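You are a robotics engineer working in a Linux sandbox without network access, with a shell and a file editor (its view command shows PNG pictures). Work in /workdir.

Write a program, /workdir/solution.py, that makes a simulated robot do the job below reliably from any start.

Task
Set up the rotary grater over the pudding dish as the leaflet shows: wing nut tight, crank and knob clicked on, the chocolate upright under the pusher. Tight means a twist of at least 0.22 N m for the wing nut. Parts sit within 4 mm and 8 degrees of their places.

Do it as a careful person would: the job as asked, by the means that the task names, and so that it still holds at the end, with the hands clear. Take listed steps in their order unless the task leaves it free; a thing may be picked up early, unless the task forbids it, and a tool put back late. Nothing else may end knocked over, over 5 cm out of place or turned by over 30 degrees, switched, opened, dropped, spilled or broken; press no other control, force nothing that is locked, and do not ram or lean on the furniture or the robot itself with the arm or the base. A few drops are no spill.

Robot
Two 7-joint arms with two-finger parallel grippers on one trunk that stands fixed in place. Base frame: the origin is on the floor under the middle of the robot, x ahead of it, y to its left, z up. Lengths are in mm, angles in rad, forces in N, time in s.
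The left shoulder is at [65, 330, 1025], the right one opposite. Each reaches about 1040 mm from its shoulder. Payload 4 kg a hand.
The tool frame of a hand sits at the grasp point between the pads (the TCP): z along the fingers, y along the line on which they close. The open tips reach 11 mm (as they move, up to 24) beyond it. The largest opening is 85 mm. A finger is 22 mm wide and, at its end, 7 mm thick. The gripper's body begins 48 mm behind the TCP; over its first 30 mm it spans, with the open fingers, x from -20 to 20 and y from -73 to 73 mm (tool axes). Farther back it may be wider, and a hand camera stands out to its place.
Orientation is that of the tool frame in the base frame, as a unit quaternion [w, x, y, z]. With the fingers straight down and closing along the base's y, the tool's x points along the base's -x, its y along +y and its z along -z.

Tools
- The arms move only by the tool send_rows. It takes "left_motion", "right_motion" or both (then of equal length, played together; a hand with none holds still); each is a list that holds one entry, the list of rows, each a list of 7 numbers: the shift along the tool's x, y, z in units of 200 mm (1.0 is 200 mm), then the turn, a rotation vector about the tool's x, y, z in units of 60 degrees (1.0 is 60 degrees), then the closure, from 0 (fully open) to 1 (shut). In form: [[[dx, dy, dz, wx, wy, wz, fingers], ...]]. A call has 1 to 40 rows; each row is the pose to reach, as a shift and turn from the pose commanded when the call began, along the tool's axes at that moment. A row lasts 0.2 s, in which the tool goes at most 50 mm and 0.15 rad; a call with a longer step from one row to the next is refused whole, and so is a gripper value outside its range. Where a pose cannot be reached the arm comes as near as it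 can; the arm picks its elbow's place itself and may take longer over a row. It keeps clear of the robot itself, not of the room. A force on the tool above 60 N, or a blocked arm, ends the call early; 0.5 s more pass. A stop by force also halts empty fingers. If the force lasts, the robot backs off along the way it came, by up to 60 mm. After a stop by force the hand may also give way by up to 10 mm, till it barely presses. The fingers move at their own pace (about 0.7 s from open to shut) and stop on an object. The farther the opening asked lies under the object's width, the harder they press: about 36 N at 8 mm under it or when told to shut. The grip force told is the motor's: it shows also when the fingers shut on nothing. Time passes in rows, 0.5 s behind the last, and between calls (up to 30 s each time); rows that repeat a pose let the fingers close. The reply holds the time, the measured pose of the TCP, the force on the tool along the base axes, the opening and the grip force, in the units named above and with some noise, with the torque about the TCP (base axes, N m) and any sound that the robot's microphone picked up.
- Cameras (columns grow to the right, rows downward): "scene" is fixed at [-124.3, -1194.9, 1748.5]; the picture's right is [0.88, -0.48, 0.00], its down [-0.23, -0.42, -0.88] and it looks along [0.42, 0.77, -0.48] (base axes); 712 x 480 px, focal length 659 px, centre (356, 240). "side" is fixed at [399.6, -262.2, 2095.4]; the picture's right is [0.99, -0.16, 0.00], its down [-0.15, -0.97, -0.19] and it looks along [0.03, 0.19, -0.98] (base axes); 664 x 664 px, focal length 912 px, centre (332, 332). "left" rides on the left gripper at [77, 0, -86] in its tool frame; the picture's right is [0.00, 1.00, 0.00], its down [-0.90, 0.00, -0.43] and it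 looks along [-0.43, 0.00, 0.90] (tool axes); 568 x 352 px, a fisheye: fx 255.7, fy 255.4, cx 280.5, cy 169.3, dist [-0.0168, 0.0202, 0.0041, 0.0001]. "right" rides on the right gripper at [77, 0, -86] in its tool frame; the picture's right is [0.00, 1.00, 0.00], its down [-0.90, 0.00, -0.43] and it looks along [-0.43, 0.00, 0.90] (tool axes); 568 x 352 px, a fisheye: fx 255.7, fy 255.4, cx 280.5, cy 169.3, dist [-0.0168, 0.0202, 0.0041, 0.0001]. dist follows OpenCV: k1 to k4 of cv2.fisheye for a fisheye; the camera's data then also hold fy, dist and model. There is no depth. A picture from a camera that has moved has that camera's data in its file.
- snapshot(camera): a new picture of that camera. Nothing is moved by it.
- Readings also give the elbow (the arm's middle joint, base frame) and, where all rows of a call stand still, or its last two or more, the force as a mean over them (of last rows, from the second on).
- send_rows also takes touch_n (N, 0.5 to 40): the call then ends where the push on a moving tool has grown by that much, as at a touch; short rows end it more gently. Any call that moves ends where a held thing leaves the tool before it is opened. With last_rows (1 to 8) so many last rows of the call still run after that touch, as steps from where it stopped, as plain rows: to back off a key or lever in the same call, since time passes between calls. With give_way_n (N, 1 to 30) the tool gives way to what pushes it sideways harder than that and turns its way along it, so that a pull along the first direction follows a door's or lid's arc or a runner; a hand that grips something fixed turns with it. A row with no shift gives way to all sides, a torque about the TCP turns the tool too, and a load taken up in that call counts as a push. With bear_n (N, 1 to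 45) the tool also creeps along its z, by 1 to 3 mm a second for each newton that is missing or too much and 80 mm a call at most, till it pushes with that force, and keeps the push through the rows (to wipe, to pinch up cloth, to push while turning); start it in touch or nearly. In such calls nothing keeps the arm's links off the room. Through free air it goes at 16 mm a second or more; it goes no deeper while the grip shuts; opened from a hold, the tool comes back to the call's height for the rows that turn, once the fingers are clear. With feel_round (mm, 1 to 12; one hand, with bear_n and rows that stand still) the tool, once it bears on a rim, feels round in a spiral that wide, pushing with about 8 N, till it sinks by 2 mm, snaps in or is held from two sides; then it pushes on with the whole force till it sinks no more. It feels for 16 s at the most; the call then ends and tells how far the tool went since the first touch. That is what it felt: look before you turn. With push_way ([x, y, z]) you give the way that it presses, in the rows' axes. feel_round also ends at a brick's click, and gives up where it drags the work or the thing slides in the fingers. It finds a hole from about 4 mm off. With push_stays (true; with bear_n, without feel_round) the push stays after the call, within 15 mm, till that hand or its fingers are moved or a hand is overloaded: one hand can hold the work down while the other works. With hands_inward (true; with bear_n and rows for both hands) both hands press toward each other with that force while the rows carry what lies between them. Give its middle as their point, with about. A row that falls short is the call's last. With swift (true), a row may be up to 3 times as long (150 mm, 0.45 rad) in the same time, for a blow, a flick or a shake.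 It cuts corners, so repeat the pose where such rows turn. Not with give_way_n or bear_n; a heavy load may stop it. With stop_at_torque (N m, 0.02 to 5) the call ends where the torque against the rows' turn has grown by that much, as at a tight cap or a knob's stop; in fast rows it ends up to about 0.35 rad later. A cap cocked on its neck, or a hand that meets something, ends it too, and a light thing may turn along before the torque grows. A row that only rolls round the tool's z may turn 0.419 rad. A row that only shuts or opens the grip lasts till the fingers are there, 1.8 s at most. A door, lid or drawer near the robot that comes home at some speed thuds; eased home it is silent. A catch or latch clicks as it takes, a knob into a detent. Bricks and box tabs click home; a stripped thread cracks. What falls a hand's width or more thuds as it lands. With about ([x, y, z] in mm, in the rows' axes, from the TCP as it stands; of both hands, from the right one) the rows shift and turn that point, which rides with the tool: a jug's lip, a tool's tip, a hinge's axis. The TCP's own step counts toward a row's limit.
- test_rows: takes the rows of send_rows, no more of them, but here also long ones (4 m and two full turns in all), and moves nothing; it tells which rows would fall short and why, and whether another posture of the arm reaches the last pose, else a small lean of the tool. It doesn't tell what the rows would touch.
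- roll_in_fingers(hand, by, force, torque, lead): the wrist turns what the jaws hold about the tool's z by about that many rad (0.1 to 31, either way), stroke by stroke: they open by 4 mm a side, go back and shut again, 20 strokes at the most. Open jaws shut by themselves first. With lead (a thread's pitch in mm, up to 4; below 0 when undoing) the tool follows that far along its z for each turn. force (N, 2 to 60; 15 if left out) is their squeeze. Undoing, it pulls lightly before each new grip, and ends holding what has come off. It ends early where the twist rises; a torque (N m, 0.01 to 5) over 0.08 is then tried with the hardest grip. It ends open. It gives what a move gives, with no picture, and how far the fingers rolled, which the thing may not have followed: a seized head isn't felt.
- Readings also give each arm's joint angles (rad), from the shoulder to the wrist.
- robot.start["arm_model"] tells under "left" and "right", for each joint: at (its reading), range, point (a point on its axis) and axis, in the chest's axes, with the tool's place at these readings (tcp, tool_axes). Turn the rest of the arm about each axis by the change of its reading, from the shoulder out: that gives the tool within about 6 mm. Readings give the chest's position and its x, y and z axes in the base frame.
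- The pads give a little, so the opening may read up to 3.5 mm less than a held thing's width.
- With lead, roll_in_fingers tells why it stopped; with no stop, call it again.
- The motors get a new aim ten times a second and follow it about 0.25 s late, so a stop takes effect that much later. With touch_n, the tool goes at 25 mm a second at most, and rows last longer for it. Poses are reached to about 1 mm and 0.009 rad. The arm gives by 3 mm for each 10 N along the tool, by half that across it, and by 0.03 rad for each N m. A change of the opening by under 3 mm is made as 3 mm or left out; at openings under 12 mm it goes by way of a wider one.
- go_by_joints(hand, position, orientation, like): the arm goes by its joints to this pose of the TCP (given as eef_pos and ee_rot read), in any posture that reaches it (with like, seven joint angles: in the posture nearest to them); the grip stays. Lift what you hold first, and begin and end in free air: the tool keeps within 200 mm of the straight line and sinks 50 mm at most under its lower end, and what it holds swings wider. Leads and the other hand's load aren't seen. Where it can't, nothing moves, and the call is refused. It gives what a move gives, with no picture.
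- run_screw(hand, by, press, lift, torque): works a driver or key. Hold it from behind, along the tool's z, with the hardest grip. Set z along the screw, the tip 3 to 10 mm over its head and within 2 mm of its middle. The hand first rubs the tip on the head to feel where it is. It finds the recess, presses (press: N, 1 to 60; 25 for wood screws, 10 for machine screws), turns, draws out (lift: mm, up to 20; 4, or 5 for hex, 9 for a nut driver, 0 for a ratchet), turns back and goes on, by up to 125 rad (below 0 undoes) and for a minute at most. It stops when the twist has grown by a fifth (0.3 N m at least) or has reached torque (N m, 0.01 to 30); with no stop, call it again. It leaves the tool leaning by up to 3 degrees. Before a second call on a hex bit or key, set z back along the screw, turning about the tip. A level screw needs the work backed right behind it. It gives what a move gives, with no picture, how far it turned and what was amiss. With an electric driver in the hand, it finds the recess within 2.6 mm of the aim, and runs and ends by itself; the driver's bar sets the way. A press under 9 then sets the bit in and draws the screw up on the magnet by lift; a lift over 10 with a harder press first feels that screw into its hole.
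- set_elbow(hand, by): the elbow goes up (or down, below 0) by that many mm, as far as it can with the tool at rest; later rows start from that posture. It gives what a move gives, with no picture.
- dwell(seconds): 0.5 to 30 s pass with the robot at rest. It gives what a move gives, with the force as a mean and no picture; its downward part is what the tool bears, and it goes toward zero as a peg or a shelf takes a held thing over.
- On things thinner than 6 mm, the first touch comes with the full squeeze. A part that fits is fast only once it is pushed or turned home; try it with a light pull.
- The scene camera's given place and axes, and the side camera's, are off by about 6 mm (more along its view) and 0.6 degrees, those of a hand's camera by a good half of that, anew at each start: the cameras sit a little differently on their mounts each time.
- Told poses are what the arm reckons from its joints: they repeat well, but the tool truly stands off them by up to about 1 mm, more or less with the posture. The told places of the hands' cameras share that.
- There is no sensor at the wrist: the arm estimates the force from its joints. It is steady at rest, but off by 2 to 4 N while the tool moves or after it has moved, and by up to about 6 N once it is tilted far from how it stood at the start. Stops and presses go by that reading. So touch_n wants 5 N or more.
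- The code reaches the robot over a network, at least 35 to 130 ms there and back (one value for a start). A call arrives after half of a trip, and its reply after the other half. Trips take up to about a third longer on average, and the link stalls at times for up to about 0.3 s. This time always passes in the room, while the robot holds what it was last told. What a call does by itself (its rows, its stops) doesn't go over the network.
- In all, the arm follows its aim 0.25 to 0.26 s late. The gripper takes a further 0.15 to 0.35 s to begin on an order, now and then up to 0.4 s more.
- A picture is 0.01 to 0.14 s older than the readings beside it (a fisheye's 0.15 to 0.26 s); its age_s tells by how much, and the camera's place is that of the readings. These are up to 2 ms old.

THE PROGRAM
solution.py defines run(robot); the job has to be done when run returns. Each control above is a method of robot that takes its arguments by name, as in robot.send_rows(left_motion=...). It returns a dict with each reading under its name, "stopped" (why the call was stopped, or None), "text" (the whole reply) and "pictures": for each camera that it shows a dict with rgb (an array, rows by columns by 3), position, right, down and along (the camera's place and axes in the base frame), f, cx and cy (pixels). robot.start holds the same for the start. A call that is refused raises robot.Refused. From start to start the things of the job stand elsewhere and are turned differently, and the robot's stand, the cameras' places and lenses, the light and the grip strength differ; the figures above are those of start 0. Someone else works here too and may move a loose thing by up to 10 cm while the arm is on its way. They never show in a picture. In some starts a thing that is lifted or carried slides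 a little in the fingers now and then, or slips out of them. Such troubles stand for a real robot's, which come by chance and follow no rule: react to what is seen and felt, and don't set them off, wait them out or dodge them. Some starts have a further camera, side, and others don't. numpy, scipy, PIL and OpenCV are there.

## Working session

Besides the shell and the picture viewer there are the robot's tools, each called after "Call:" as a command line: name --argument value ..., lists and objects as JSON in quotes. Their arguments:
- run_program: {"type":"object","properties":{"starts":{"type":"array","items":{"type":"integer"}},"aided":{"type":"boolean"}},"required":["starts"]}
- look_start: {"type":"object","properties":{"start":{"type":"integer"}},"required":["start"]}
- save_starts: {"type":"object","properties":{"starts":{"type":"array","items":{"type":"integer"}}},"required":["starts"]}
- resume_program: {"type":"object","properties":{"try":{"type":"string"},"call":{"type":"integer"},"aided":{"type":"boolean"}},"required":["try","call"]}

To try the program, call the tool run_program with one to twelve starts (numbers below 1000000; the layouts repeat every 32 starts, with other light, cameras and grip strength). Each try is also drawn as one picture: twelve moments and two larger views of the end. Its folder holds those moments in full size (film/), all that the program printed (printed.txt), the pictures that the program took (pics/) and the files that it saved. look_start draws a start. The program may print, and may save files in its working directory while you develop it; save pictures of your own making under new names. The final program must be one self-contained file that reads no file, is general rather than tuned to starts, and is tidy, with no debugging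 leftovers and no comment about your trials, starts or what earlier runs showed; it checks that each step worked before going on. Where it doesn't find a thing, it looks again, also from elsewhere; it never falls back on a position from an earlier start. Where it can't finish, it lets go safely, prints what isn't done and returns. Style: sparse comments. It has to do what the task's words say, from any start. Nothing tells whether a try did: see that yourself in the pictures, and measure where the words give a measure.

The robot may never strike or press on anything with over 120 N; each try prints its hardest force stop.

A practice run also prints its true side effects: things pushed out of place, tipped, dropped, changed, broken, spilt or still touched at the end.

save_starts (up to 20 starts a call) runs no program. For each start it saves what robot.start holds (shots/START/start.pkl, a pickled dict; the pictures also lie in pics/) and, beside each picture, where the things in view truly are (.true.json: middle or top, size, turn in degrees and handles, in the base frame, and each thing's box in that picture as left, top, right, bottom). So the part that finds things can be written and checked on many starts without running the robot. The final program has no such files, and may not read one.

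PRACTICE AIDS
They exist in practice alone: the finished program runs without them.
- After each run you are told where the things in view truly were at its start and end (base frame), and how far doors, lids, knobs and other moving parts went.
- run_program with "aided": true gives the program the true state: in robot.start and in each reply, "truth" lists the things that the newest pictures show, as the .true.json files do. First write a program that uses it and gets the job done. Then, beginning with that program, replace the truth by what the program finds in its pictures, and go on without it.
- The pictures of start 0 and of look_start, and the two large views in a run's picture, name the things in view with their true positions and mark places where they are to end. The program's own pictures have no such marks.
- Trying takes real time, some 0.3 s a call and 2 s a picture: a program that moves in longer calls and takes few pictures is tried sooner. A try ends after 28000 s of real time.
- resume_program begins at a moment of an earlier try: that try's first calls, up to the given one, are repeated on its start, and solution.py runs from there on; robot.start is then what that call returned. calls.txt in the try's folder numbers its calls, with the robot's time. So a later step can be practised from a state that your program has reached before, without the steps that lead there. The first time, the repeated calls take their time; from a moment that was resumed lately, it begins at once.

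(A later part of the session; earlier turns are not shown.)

```bash
cd /workdir; cat src/h_plan.py src/i_cell.py
```

```text
# ---------------------------------------------------------------- ways to take a part and bring it to its place

def across(heading, height):
    return shift(z=height) @ turn(EZ, heading + 90) @ DOWN


def endwise(height):
    return shift(z=height) @ turn(EX, 90)


# the tool's pose in the part, the width there, how far the pads may reach beyond, cost
PINCHES = {
    "housing": [(across(90, 122), 37.2, 9, 0), (across(0, 124), 42.2, 5, 10), (across(90, 89.7), 56, 15, 20),
                (across(90, 42), 32, 15, 20), (across(0, 42), 32, 15, 20)],
    "washer": [(across(0, 5.5), 21.6, 4.2, 0)],
    "nut": [(across(90, 6), 16, 4.7, 0), (across(0, 13), 34, 9, 12)],
    "dish": [(across(0, 29), 57.4, 10, 0)],
    "drum": [(across(0, 90), 52.6, 11, 0)],
    "crank": [(across(90, 11), 25, 9.5, 0)] + [(across(a, 13.5), 25, 5, 5) for a in (0, 30, 60, 120, 150)],
    "knob": [(across(0, 26), 24.6, 8, 0), (endwise(17.5), 35, 15, 15)],
    "hopper": [(across(90, 29), 42.3, 12, 0), (across(0, 29), 47.3, 12, 0)],
    "chocolate": [(across(0, 25), 22.2, 5, 0)],
    "pusher": [(across(90, 29), 26.6, 6, 0), (across(0, 29), 31.2, 6, 0)],
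}
PLAY = 12

# in the leaflet's order: what a part sits on, its pose there, and how far before that it starts its way in
SEATS = {
    "housing": ("base", POST, 48),
    "washer": ("base", STUD @ shift(z=6.6), 30),
    "nut": ("base", STUD @ shift(z=20.6), 18),
    "dish": ("base", RECESS @ shift(z=-9.5), 27),
    "drum": ("housing", AXLE @ shift(z=49.5) @ DOWN, 88),
    "crank": ("housing", AXLE @ shift(z=34), 28),
    "knob": ("crank", shift(52, 0, 7.5), 35),
    "hopper": ("housing", shift(z=119), 24),
    "chocolate": ("housing", shift(z=140), 30),
    "pusher": ("housing", shift(z=142.5), 29),
}

Goal = namedtuple("Goal", "pose out cost")
Plan = namedtuple("Plan", "cost arm name width held pick goal poses postures")


def seat_of(name, at, loose):
    parent, T, _ = SEATS[name]
    return (seat_of(parent, at, loose) if parent in loose else at[parent]) @ T


def seat_goals(name, at, loose):
    T = seat_of(name, at, loose)
    return [Goal(T @ S, T[:3, 2] * SEATS[name][2], 0) for S in (spins(24) if name == "nut" else SPINS[name])]


def pinch(frame, tilt, width, room):
    """The tool's pose in a part's frame; a tilt above 0 brings the hand's camera over the part."""
    down = vec(-np.sin(np.radians(tilt)), 0, np.cos(np.radians(tilt)))
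    tip = tip_reach(width)
    middle, corner = vec(0, 0, tip - 9), vec(-11 * np.clip(tilt / 20, -1, 1), 0, tip)
    reach = 11 * abs(down[0]) + 9 * max(down[2], 0)
    spot = middle
    if abs(tilt) < 80 and reach > room:
        spot = middle + (corner - middle) * min(1, (reach - room) / ((corner - middle) @ down))
    return frame @ turn(EY, tilt) @ pose(-spot)


def lean(T):
    return angle(T[:3, 2], -EZ)


def awkward(T, free):
    """Cost of a tool pose with so much room round the hand: leaning, with the camera low, or in a tight spot."""
    return 0.06 * lean(T) + 8 * max(0, -T[2, 0]) + 60 / max(free - 3, 0.5) - 5


def upward(T):
    return [moved(T, h * EZ) for h in (0, 20, 40, 60)]


def way_in(T, out):
    return [T, T @ shift(z=-30), moved(T, out / 2)] + upward(moved(T, out))[:3]


class Planner:
    """Plans for one part among the things `at` their poses; `holder` is the arm that has it already."""

    def __init__(self, cell, name, at, holder=None):
        self.cell, self.name, self.start, self.holder = cell, name, at[name], holder
        self.others = cloud({k: T for k, T in at.items() if k != name})
        self.loose = cKDTree(cloud({k: T for k, T in at.items() if k != name and k in cell.loose}))
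        self.bare = {arm: cell.space(arm, self.others, hand_balls(50), alone=True) for arm in cell.arms}
        self.known = {}

    def room_for(self, poses, opening):
        if not any(arm.chain.within_reach(poses[0]) for arm in self.cell.arms):
            return 0
        corners = np.array([apply(T, hand_corners(opening)[2:]) for T in poses])
        free = min(room_gap(self.cell.walls, corners).min() - 4, corners[..., 2].min() - COUNTER + 1)
        for T in poses:
            if free > 4:
                free = min(free, hand_clearance(T, opening, self.others))
        return free

    def picks(self, G, width):
        """(cost, tool pose, the part in the tool's frame) for the pinch G on each like side of the part."""
        own = apply(self.start, CLOUD[self.name])
        for S in ALIKE[self.name]:
            T = self.start @ S @ G
            if T[2, 2] > -0.3 or abs(T[2, 1]) > 0.72:
                continue
            tips = np.r_[hand_corners(width)[:2], hand_corners(width + PLAY)[:2]]
            back = max(0, COUNTER + 1.2 - apply(T, tips)[..., 2].min()) / -T[2, 2]
            T = T @ shift(z=-back)
            free = self.room_for(upward(T), width + PLAY) if back < 7 else 0
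            if free > 4 and min(hand_clearance(A, width + PLAY, own) for A in upward(T)[:2]) > 3:
                yield awkward(T, free) + back + 10 * T[2, 1] ** 2, T, inv(G @ shift(z=-round(back, 1)))

    def places(self, held, width, goals):
        for goal in goals:
            T = goal.pose @ inv(held)
            free = self.room_for(way_in(T, goal.out), width + PLAY - 3) if T[2, 2] < -0.03 else 0
            if free > 4:
                yield awkward(T, free) + goal.cost, goal

    def open_to_part(self, goal):
        swept = [apply(moved(goal.pose, s * goal.out), CLOUD[self.name]) for s in (0, 0.5, 1)]
        return self.loose.query(np.concatenate(swept), distance_upper_bound=7)[0].min() > 6

    def grips(self):
        """(cost, width, tool pose, the part in the tool's frame) for all ways to take the part."""
        if self.holder:
            return [(0, round(self.holder.opening), self.holder.T, self.holder.held)]
        return [(cost + c, width, T, held)
                for frame, width, room, cost in PINCHES[self.name]
                for flip in ((0, 180) if len(SPINS[self.name]) == 1 else (0,))
                for tilt in range(-170, 171, 10)
                for c, T, held in self.picks(pinch(frame @ turn(EZ, flip), tilt, width, room), width)]

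    def options(self, goals):
        goals, places, found = [goal for goal in goals if self.open_to_part(goal)], {}, []
        for cost, width, T, held in self.grips() if goals else ():
            key = (held.round(1) + 0).tobytes()
            if key not in places:
                places[key] = list(self.places(held, width, goals))
            for c, goal in places[key]:
                turned = 3 - np.trace((T @ held)[:3, :3].T @ goal.pose[:3, :3])
                found.append((cost + c + turned, width, T, held, goal))
        return sorted(found, key=lambda option: option[0])

    def carry(self, space, pick, held, goal, long_way):
        """Tool poses that lift the part, take it low across the counter and bring it before its place."""
        first, last = moved(pick @ held, 40 * EZ), moved(goal.pose, goal.out)
        spin, way = rotvec(last @ inv(first)), last[:3, 3] - first[:3, 3]
        if long_way:
            spin = spin - 2 * np.pi * unit(spin)
        lifts, found = np.arange(0, 221, 20), []
        for bend in (0, 70, -70, 140, -140):
            n = int(max(np.hypot(np.linalg.norm(way), 2.3 * bend) / 70, np.linalg.norm(spin) / 0.45)) + 1
            s = np.linspace(0, 1, 3 * n + 1)[:, None]
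            track = first[:3, 3] + s * way + 4 * s * (1 - s) * bend * unit(np.cross(EZ, way))
            if bend and not self.cell.over_counter(track[1:-1], 20).all():
                continue
            line = np.array([pose(p, rot(t * spin) @ first[:3, :3]) @ inv(held) for p, t in zip(track, s)])
            grid = np.array([shift(z=h) for h in lifts]) @ line[:, None]
            free = (space.hand_room(grid) > 7) & space.chain.within_reach(grid)
            stretches = [free[max(k - 3, 0):k + 4].all(0) for k in range(0, len(line), 3)]
            if all(stretch.any() for stretch in stretches):
                poses = [column[stretch.argmax()] for column, stretch in zip(grid[::3], stretches)]
                found.append((np.mean([(T @ held)[2, 3] for T in poses]) + 0.15 * abs(bend), poses + [line[-1]]))
                if found[-1][0] < track[:, 2].mean() + 35:
                    break
        return min(found, key=lambda f: f[0])[1] if found else None

    def stage(self, arm, T):
        key = arm.side, T.round(1).tobytes()
            self.known[key] = self.bare[arm].postures(T, 14)

    def best(self, goals, also=None):
        """The easiest plan that brings the part to one of the goals, or None."""
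        best, tries = None, 0
        for cost, width, pick, held, goal in self.options(goals):
            if tries > 120 or best and (cost > best.cost or tries > 10):
                break
            for arm in [self.holder] if self.holder else self.cell.arms:
                ends = [(arm.q[None], np.zeros(1)) if self.holder else self.stage(arm, pick)]
                if len(ends[0][0]):
                    ends.append(self.stage(arm, goal.pose @ inv(held)))
                if not len(ends[-1][0]) or best and cost + sum(c.min() for _, c in ends) > best.cost:
                    continue
                tries += 1
                space = self.cell.space(arm, self.others, hand_balls(width, apply(held, CLOUD[self.name])), alone=True)
                for long_way in (False, True) if gap(pick @ held, goal.pose)[1] > 100 else (False,):
                    poses = self.carry(space, pick, held, goal, long_way)
                    if poses is None:
                        continue
                    stages = [space.postures(T) for T in poses[:-1]] + [self.stage(arm, poses[-1])]
                    postures, effort = space.thread([ends[0], *stages, ends[1]], arm.q)
                    plan = Plan(cost + effort, arm, self.name, width, held, pick, goal, poses, postures)
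                    if plan.cost < (best.cost if best else np.inf) and (also is None or also(plan)):
                        best = plan
        return best


def in_the_way(plan, at):
    """The things, nearest first, that the plan's hand or part comes close to."""
    poses = upward(plan.pick) + way_in(plan.goal.pose @ inv(plan.held), plan.goal.out)
    swept = cKDTree(np.concatenate([apply(T @ plan.held, CLOUD[plan.name]) for T in poses[4:]]))
    free = {}
    for name, T in at.items():
        P = apply(T, CLOUD[name])
        free[name] = min(swept.query(P)[0].min() - 2, *(hand_clearance(A, plan.width + PLAY, P) for A in poses))
    return sorted((name for name in free if free[name] < 8), key=free.get)


def swept(plan):
    """Points of the hand and the part where they pass low over the counter."""
    poses = upward(plan.pick) + way_in(plan.goal.pose @ inv(plan.held), plan.goal.out)
    P = np.concatenate([apply(T, np.r_[hand_corners(plan.width + PLAY).reshape(-1, 3), apply(plan.held, CLOUD[plan.name])]) for T in poses])
    return P[P[:, 2] < COUNTER + 75]


def wrench(base, swing, tilt):
    """The tool's pose on the wing nut, swung round the stud from the side away from the post."""
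    return base @ STUD @ shift(z=16.5) @ turn(EZ, swing - 90) @ DOWN @ turn(EY, tilt) @ shift(7.5, 0, -2 - tip_reach(16))


def backing(drum):
    """(cost, tool pose) in which two fingers, 36 mm apart, rest against the end of the drum's collar."""
    along = heading(-drum[:3, 2])
    for roll, tilt, flip in product((0, 20, -20, 40, -40), (0, 20, 40), (0, 180)):
        R = turn(EZ, along + 180) @ turn(EX, roll) @ DOWN @ turn(EY, tilt) @ turn(EZ, flip)
        T = pose(apply(drum, (0, 0, 96))) @ R @ shift(z=(3 if tilt else 12) - tip_reach(36))
        depth = apply(inv(drum) @ T, hand_corners(36)[:2])[..., 2].min() - 96
        yield abs(roll) / 8 + tilt / 8, moved(T, -depth * drum[:3, 2])


# ---------------------------------------------------------------- getting about

PARKED = {side: pose((150, 300 * s, 1150)) @ turn(EZ, 90 * s) @ DOWN for side, s in (("left", 1), ("right", -1))}


def aimed(spot, yaw, down, distance):
    """Tool pose whose camera looks at the spot along this heading, so many degrees below the level."""
    R = (turn(EZ, yaw + 180) @ DOWN @ turn(EY, 115.5 - down))[:3, :3]
    return pose(spot - R @ (vec(77, 0, -86) + distance * vec(-0.43, 0, 0.9)), R)


class Cell:
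    """The robot, the furniture, and where the parts were last seen."""

    def __init__(self, robot):
        self.robot, self.reply = robot, robot.start
        self.right, self.left = self.arms = [Arm(self, side) for side in ("right", "left")]
        self.at, self.loose = {}, set(SEATS)
        self.corner = self.room = None
        self.snapped = False

    def call(self, name, **given):
        self.reply = getattr(self.robot, name)(**given)
        self.snapped |= "snap" in self.reply["text"].partition("heard")[2]
        for arm in self.arms:
            if arm.holds:
                self.at[arm.holds] = arm.T @ arm.held
        return self.reply

    @property
    def walls(self):
        return {name: planes for name, planes in self.room.items() if name != "counter"}

    def other(self, arm):
        return self.left if arm is self.right else self.right

    def over_counter(self, P, margin=0):
        P = P[..., :2] - self.corner
        return ((P > vec(-48, 0) + margin) & (P < vec(302, 525) - margin)).all(-1)

    def on_counter(self, x, y, z=0):
        return vec(*(self.corner + (x, y)), COUNTER + z)

    def obstacles(self):
        if not self.at:
            return np.array([self.on_counter(x, y, 130) for x in range(-40, 300, 15) for y in range(0, 525, 15)])
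        return cloud({name: T for name, T in self.at.items() if name not in (self.right.holds, self.left.holds)})

    def space(self, arm, points=None, hand=None, alone=False):
        other = self.other(arm)
        balls = line_of_balls(other.chain.shoulder - 280 * EZ, other.chain.shoulder, 70, 6)
        if not alone:
            C, r = arm_balls(other.chain, other.q, hand_balls(other.opening))
            balls = np.r_[np.c_[C[0], r], balls]
        if hand is None:
            hand = hand_balls(arm.opening, apply(arm.held, CLOUD[arm.holds]) if arm.holds else None)
        return Space(arm.chain, hand, self.room, balls, self.obstacles() if points is None else points)

    def travel(self, arm, T, posture=None):
        """Round all obstacles to the tool pose T."""
        space = self.space(arm)
        if posture is None:
            Q, cost = space.postures(T, 14)
            if not len(Q):
                raise Trouble(f"the {arm.side} arm can't reach its goal")
            posture = Q[(cost + 2 * np.linalg.norm(Q - arm.q, axis=1)).argmin()]
        space.room = self.room | {"counter": self.room["counter"] - vec(0, 0, 0, 40) * self.room["counter"][:, 2:3]}
        path = space.route(arm.q, posture)
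        if path is None:
            raise Trouble(f"the {arm.side} arm finds no free way")
        stops = [q for a, b in zip(path, path[1:]) for q in np.linspace(a, b, int(np.abs(b - a)[:6].max() / 0.8) + 2)[1:]]
        for q in stops[:-1]:
            arm.hop(q)
        arm.hop(posture, T)

    def parked(self, arm):
        return gap(arm.T, PARKED[arm.side])[0] < 10

    def park(self, arm):
        if not self.parked(arm):
            self.travel(arm, PARKED[arm.side])

    def withdraw(self, arm):
        """Out from among the things, by the straight ways that leave hand and arm most room."""
        points, space = self.obstacles(), self.space(arm)
        for _ in range(4):
            T = arm.T
            if space.hand_room(T) > 14 and T[2, 3] > COUNTER + 65 and space.link_room(T, arm.q) > 8:
                return

            def room(way):
                poses = [moved(T, d * way) for d in (4, 10, 20, 35)]
                close = sum(min(hand_clearance(A, round(arm.opening), points), 9) for A in poses)
                links = space.link_room(poses[-1], arm.q)
                return 2 * close + space.hand_room(poses[-1]) / 2 + 5 * way[2] + min(links, 25) / 2 + 6 * min(links - 10, 0)

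            back, ahead = -T[:3, 2], unit(T[:3, 2] * vec(1, 1, 0))
            ways = [unit(way) for way in (back, EZ, back + EZ, back + T[:3, 0], back - T[:3, 0], EZ + ahead / 2, EZ - EY / 2)]
            arm.move(moved(T, 35 * max(ways, key=room)), step=10, touch_n=15)

    def viewpoint(self, arm, spot, yaw, down, distance):
        """(cost, tool pose, posture) from which the arm sees the spot about as asked, with nothing in between."""
        space, options = self.space(arm), [(np.inf, None, None)]
        for turned, steeper, farther in product(range(-180, 180, 30), (0, -20, 20), (0, 50)):
            T = aimed(spot, yaw + turned, down + steeper, distance + farther)
            sight = spot + np.arange(45, 140, 10)[:, None] * unit((T @ EYE)[:3, 3] - spot)
            cost = abs(turned) / 8 + abs(steeper) / 4 + farther / 10
            cost += 30 * (distance < 200 and space.things.query(sight)[0].min() < 15)
            if cost < min(o[0] for o in options) and space.hand_room(T) > 15:
                Q, effort = space.postures(T)
                effort = cost + effort + np.linalg.norm(Q - arm.q, axis=1)
                options += [(c, T, q) for c, q in zip(effort, Q)]
        return min(options, key=lambda o: o[0])

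    def look_at(self, arm, spot, yaw, down, distance):
        """A list with the picture, or an empty one if there is no place to take it from."""
        _, T, posture = self.viewpoint(arm, spot, yaw, down, distance)
        if T is None:
            return []
        self.travel(arm, T, posture)
        return [arm.look()]

    def survey(self, arm, stops):
        self.park(self.other(arm))
        arm.open_to(85)
        return [view for x, y, yaw in stops for view in self.look_at(arm, self.on_counter(x, y), yaw, 85, 290)]

    def look_closely(self, spot, yaw=0, down=70):
        """As look_at, from near, with the arm that gets there more easily."""
        arm = min(self.arms, key=lambda a: self.viewpoint(a, spot, yaw, down, 170)[0] + 10 * self.parked(a))
        self.park(self.other(arm))
        arm.open_to(85)
        return self.look_at(arm, spot, yaw, down, 170)
```

```bash
cd /workdir; cat src/j_watch.py src/k_handle.py
```

```text
# ---------------------------------------------------------------- keeping track of the things

SURVEY = ((60, 100, -60), (200, 110, -45), (200, 270, 0), (190, 420, 45), (50, 420, 90), (50, 270, 30))
LEFT_SURVEY = ((60, 400, 30), (170, 440, -45), (110, 250, 0))
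LARGE, SMALL = ("base", "housing", "drum", "dish", "hopper", "crank", "pusher"), ("chocolate", "knob", "washer", "nut")
NEAR_ALIKE = {"knob": shift(z=35) @ DOWN, "hopper": turn(EZ, 90), "pusher": turn(EZ, 90)}
IN_FINGERS, SLIPPED = vec(0.7, 0.3, 0.7, 0.5, 1.5, 0.5), vec(1.5, 0.4, 1.5, 1, 3, 1)


class Watch(Cell):
    def __init__(self, robot):
        super().__init__(robot)
        self.missing, self.ruled_out = set(LARGE + SMALL), defaultdict(list)

    def assembly(self):
        return {name: T for name, T in self.at.items() if name not in self.loose and name != "rest"}

    def known(self):
        gone = self.missing | (set(self.assembly()) if "base" in self.missing else set())
        return {name: T for name, T in self.at.items() if name not in gone}

    def put(self, name, T):
        """Note a thing's new pose; what is mounted on the base goes with it."""
        if name == "base" and name in self.at:
            change = T @ inv(self.at[name])
            self.at.update({part: change @ A for part, A in self.assembly().items()})
        self.at[name] = T
        self.missing.discard(name)

    def calibrate(self, arm, views):
        for attempt in range(4):
            mount = camera_mount([view.pic for view in views]) if views else None
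            if mount is not None:
                return self.remount(arm, views, mount)
            views += self.survey(arm, [(120, 400 - 90 * attempt, 40 * attempt)])
        raise Trouble(f"the {arm.side} camera doesn't show its fingers")

    def remount(self, arm, views, mount):
        arm.mount = mount
        for view in views:
            view.mount = mount

    def get_bearings(self):
        """Find the counter, tune the hands' cameras and find the parts."""
        self.corner = find_hob([arm.view(self.reply) for arm in self.arms])
        if self.corner is None:
            self.corner = find_hob([View(self.robot.snapshot(camera="scene")["pictures"]["scene"], screen=np.zeros((0, 3, 3)))])
        if self.corner is None:
            raise Trouble("the counter isn't in sight")
        self.room, seen = kitchen(self.corner), {}
        for arm, stops in ((self.left, LEFT_SURVEY), (self.right, SURVEY)):
            seen[arm] = self.survey(arm, stops)
            self.calibrate(arm, seen[arm])
        views = seen[self.left] + seen[self.right]
        self.recognise(views, LARGE)
        for arm in (self.right, self.left, self.right) if self.at else ():
            self.remount(arm, seen[arm], camera_lean(seen[arm], self.at))
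            for name, T in self.at.items():
                self.at[name] = refit(views, name, T, self.at).pose
        self.confirm_finds(self.recognise(views, LARGE) + self.recognise(views, SMALL))

    def recognise(self, views, names, any_way=False):
        """Search the pictures for those of these things that are missing; gives the doubtful finds."""
        names, doubtful = [name for name in names if name in self.missing], []
        if not names or not views:
            return doubtful
        masked = {name: T for name, T in self.known().items() if name != "base" or not any_way}
        scan = Scan(views, self.corner + (-60, -60), self.corner + (330, 540), masked)
        for name in names:
            ways = [(k, 0) for k in range(len(rests(name)) if any_way or name == "knob" else 1)]
            ways += [(k, PLATE) for k, _ in ways if any_way and name != "base"]
            match = search(scan, views, name, self.known(), ways, self.ruled_out[name])
            if match.share > 0.5:
                self.put(name, match.pose)
                doubtful += [name] * int(match.share < 0.62 or any_way)
                if name == "drum" and "rest" not in self.at:
                    self.at["rest"] = shift(*apply(match.pose, (0, 0, 51))[:2], COUNTER) @ turn(EZ, heading(match.pose[:3, 2]))
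        return doubtful

    def confirm_finds(self, names):
        for name in names:
            views = self.look_closely(centre(name, self.at[name]))
            if views and not self.locate(views[0], name):
                self.ruled_out[name].append(self.at[name])

    def find_missing(self):
        """Look for the missing things round where they were, then all over the counter."""
        spots = [centre(name, self.at[name])[:2] - self.corner for name in self.missing & set(self.at)]
        near = [(*np.clip(p + (0, 45 * np.sign(yaw)), 0, (260, 480)), yaw) for p in spots for yaw in (-70, 0, 70)]
        arm = self.left if near and self.parked(self.right) else self.right
        rounds = [(arm, near), (self.other(arm), near), (self.right, SURVEY), (self.left, [(x, y, -yaw) for x, y, yaw in SURVEY])]
        views = []
        for arm, stops in rounds:
            if self.missing and stops:
                views = self.survey(arm, stops) + views[:6]
                for any_way in (False, True, True):
                    self.confirm_finds(self.recognise(views, LARGE + SMALL, any_way))
        self.ruled_out.clear()
        if self.missing:
            raise Lost(f"can't find the {' and the '.join(sorted(self.missing))}")

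    def locate(self, view, name):
        """Take a loose part's pose anew from a close picture; false if it isn't there."""
        T = self.at[name]
        match = polish([view], name, refit([view], name, T, self.at, reaches=WIDE), self.at)
        if name in NEAR_ALIKE and (name != "knob" or abs(T[2, 2]) < 0.5):
            rival = moved(resting(name, match.pose @ NEAR_ALIKE[name]), PLATE * EZ * (centre(name, T)[2] > COUNTER + PLATE + 9))
            match = max(match, polish([view], name, refit([view], name, rival, self.at), self.at), key=share)
        if match.share < 0.5 or not right_colour([view], name, match.pose, self.at):
            self.missing.add(name)
            return False
        self.put(name, match.pose)
        return True

    def locate_assembly(self, view, focus):
        """Take the pose of the base and all on it anew, going most by what is near the focus."""
        base = self.at["base"]
        parts = {name: inv(base) @ T for name, T in self.assembly().items()}
        firm = scene({name: T for name, T in parts.items() if name not in ("crank", "knob", "chocolate", "pusher")})
        hiding = [[view.screen] + [apply(T, MESH[name].tris) for name, T in self.at.items() if name not in parts or name == "crank"]]
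        level = shift(*base[:2, 3], COUNTER) @ turn(EZ, heading(base[:3, 0]))
        match = fit([view], firm, level, vec(4, 4, 0.15, 0.03, 0.03, 1.5), pose(focus), hiding, WIDE, 60)
        if match.share > 0.4:
            self.put("base", match.pose)
        elif match.share < 0.22 and match.length > 25:
            self.missing.add("base")
            raise Trouble("the base isn't where it was")

    def locate_in_hand(self, view, arm):
        """Take the held part's pose in the fingers anew; it may have slid down or turned between the pads."""
        name, T = arm.holds, arm.T
        mesh, hiding = MESH[name], screens([view], name, T @ arm.held, self.at)
        pads = T @ shift(z=tip_reach(arm.opening) - 8)
        match = fit([view], mesh, T @ arm.held, IN_FINGERS, pads, hiding, FINE)
        if match.share < 0.68:
            down = unit(-T[2, :3] * vec(1, 0, 1) + 0.01 * EZ)
            slides = [d * down for d in (0, 4, 8, 12, 17)] + [-4 * down, 4 * np.cross(EY, down), -4 * np.cross(EY, down)]
            best = 0.1
            for slide, turned, twisted in product(slides, (0, -8, 8, -18, 18), (0, -8, 8) if name == "knob" else (0,)):
                start = pads @ nudge(np.r_[slide, twisted, turned, 0]) @ inv(pads) @ T @ arm.held
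                slipped = fit([view], mesh, start, SLIPPED, pads, hiding, WIDE[2:])
                far, swung = gap(inv(pads) @ slipped.pose @ inv(T @ arm.held) @ pads, np.eye(4))
                gain = slipped.share - match.share - min(0.015 * far + 0.01 * swung, 0.2)
                if gain > best and slipped.share > 0.5:
                    best, found = gain, slipped
            match = found if best > 0.1 else match
        if match.share > 0.4:
            arm.held, self.at[name] = inv(T) @ match.pose, match.pose
        return match.share

    def locate_crank(self, views):
        """Take the crank's swing anew."""
        plumb = self.at["housing"] @ SEATS["crank"][1]
        hiding, best = screens(views, "crank", self.at["crank"], self.at), Match(self.at["crank"], 0, 0)
        hub = fit(views, MESH["crank"], self.at["crank"], vec(0.2, 0.5, 0.7, 0.3, 0.3, 0.1), plumb, hiding, WIDE[1:]).pose
        names = ["crank"] + ["knob"] * ("knob" not in self.loose)
        mesh = scene({name: SEATS[name][1] if name == "knob" else np.eye(4) for name in names})
        for swung in np.arange(-24, 24.1, 0.75):
            start = pose(hub[:3, 3], (plumb @ turn(EZ, swung))[:3, :3])
            match = fit(views, mesh, start, vec(0.1, 0.2, 0.4, 0.2, 0.2, 0.4), start, hiding, FINE[2:])
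            best = max(best, match._replace(share=match.share - abs(swung) / 600), key=share)
        self.at.update({name: best.pose @ (SEATS[name][1] if name == "knob" else np.eye(4)) for name in names})
        return best

    def watch(self, view):
        """Notice if a thing in the picture has been moved."""
        for name in self.loose - self.missing - {arm.holds for arm in self.arms} | {"base"}:
            T = self.at[name]
            if np.linalg.norm(centre(name, T) - view.T[:3, 3]) < 330:
                match = refit([view], name, T, self.at, reaches=WIDE)
                if match.length > 1.5 * RADIUS[name] + 10 and match.share < 0.2:
                    self.missing.add(name)


# ---------------------------------------------------------------- taking, carrying and setting down

HOVER = 55


class Handler(Watch):
    def holder(self, name):
        return next((arm for arm in self.arms if arm.holds == name), None)

    def plan(self, name, goals, at=None, also=None):
        return Planner(self, name, self.at if at is None else at, self.holder(name) if at is None else None).best(goals, also)

    def take(self, plan):
        arm, name = plan.arm, plan.name
        self.park(self.other(arm))
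        arm.open_to(plan.width + PLAY)
        self.travel(arm, plan.poses[0], plan.postures[1])
        arm.go(moved(plan.pick, HOVER * EZ))
        view, before = arm.look(), self.at[name]
        self.locate(view, name)
        self.watch(view, plan.pick[:3, 3])
        pick = min((self.at[name] @ S @ inv(before) @ plan.pick for S in spins(360 if len(SPINS[name]) > 4 else len(SPINS[name]))),
                   key=lambda T: gap(T, plan.pick)[1])
        far, turned = gap(pick, plan.pick)
        if far > 7 or turned > 12:
            raise Trouble(f"the {name} lies otherwise than thought")
        arm.go(moved(pick, 35 * EZ), touch_n=12)
        try:
            arm.go(pick, step=4, touch_n=10)
            arm.open_to(0)
            if not -4.5 < arm.opening - plan.width < 3:
                raise Trouble(f"the fingers have missed the {name}")
        except Trouble:
            self.missing.add(name)
            raise
        arm.holds, arm.held, arm.width = name, inv(arm.T) @ pick @ plan.held, arm.opening
        arm.go(moved(arm.T, 25 * EZ), step=8)

    def fetch(self, plan):
        """Bring the part before its goal."""
        arm = plan.arm
        if not arm.holds:
            self.take(plan)
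        self.park(self.other(arm))
        for T, q in zip(plan.poses, plan.postures[1:]):
            arm.hop(q, T)

    def let_go(self, arm):
        arm.holds = None
        arm.open_to(min(85, arm.opening + PLAY - 2))
        arm.go(arm.T @ shift(z=-20), step=8)
        self.withdraw(arm)

    def set_down(self, plan):
        arm, name = plan.arm, plan.name
        self.fetch(plan)
        view = arm.look()
        self.locate_in_hand(view, arm)
        low = apply(plan.goal.pose, CLOUD[name])[:, 2].min()
        T = plan.goal.pose @ inv(arm.held)
        arm.go(moved(T, 8 * EZ), step=5, touch_n=10)
        arm.move(moved(T, (COUNTER - 3 - low) * EZ), step=1.5, touch_n=6)
        self.let_go(arm)
        self.at[name] = resting(name, self.at[name])
        self.locate(arm.look(), name)

    def free_spots(self, name, at, keep_clear=()):
        """Places on the counter, well apart, where the part can stand; the roomiest first."""
        P = plane(np.arange(0, 260, 15), np.arange(30, 480, 15), 0).reshape(-1, 3) + self.on_counter(0, 0)
        taken = np.r_[cloud({k: T for k, T in at.items() if k != name}), np.reshape(keep_clear, (-1, 3))]
        room = cKDTree(taken[:, :2]).query(P[:, :2])[0] - RADIUS[name]
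        worth = np.minimum(room, 45) - 0.06 * np.linalg.norm(P - centre(name, at[name]), axis=1) - 0.15 * np.maximum(P[:, 0] - 480, 0)
        spots = []
        for k in np.argsort(-worth):
            if room[k] > 6 and all(np.linalg.norm(P[k] - spot) > 80 for spot in spots):
                spots.append(P[k])
        return spots[:4]

    def lay_anew(self, name, suits, keep_clear=()):
        """A plan that lays the part elsewhere so that it suits what comes next; `suits` gives the cost of that."""
        planner, best = Planner(self, name, self.at, self.holder(name)), None
        order = sorted(range(len(rests(name))), key=lambda k: (k > 0 or name == "knob") * centre(name, rests(name)[k])[2])
        for k in order[name == "drum":] if name != "dish" else order[:1]:
            rest = rests(name)[k]
            turns = spins(8)[:max(1, 8 // len(SPINS[name])) if abs(rest[2, 2]) > 0.99 else 8]
            for spot in self.free_spots(name, self.at, keep_clear):
                for S in turns:
                    T = pose(spot) @ S @ rest
                    plan = planner.best([Goal(T @ A, 25 * EZ, 0) for A in ALIKE[name]])
                    if plan and (best is None or plan.cost < best.cost):
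                        plan = plan._replace(cost=plan.cost + suits(self.at | {name: T}))
                        if plan.cost < (best.cost if best else np.inf):
                            best = plan
                if best and best.cost < 45:
                    return best
            if best:
                return best
        return None
```

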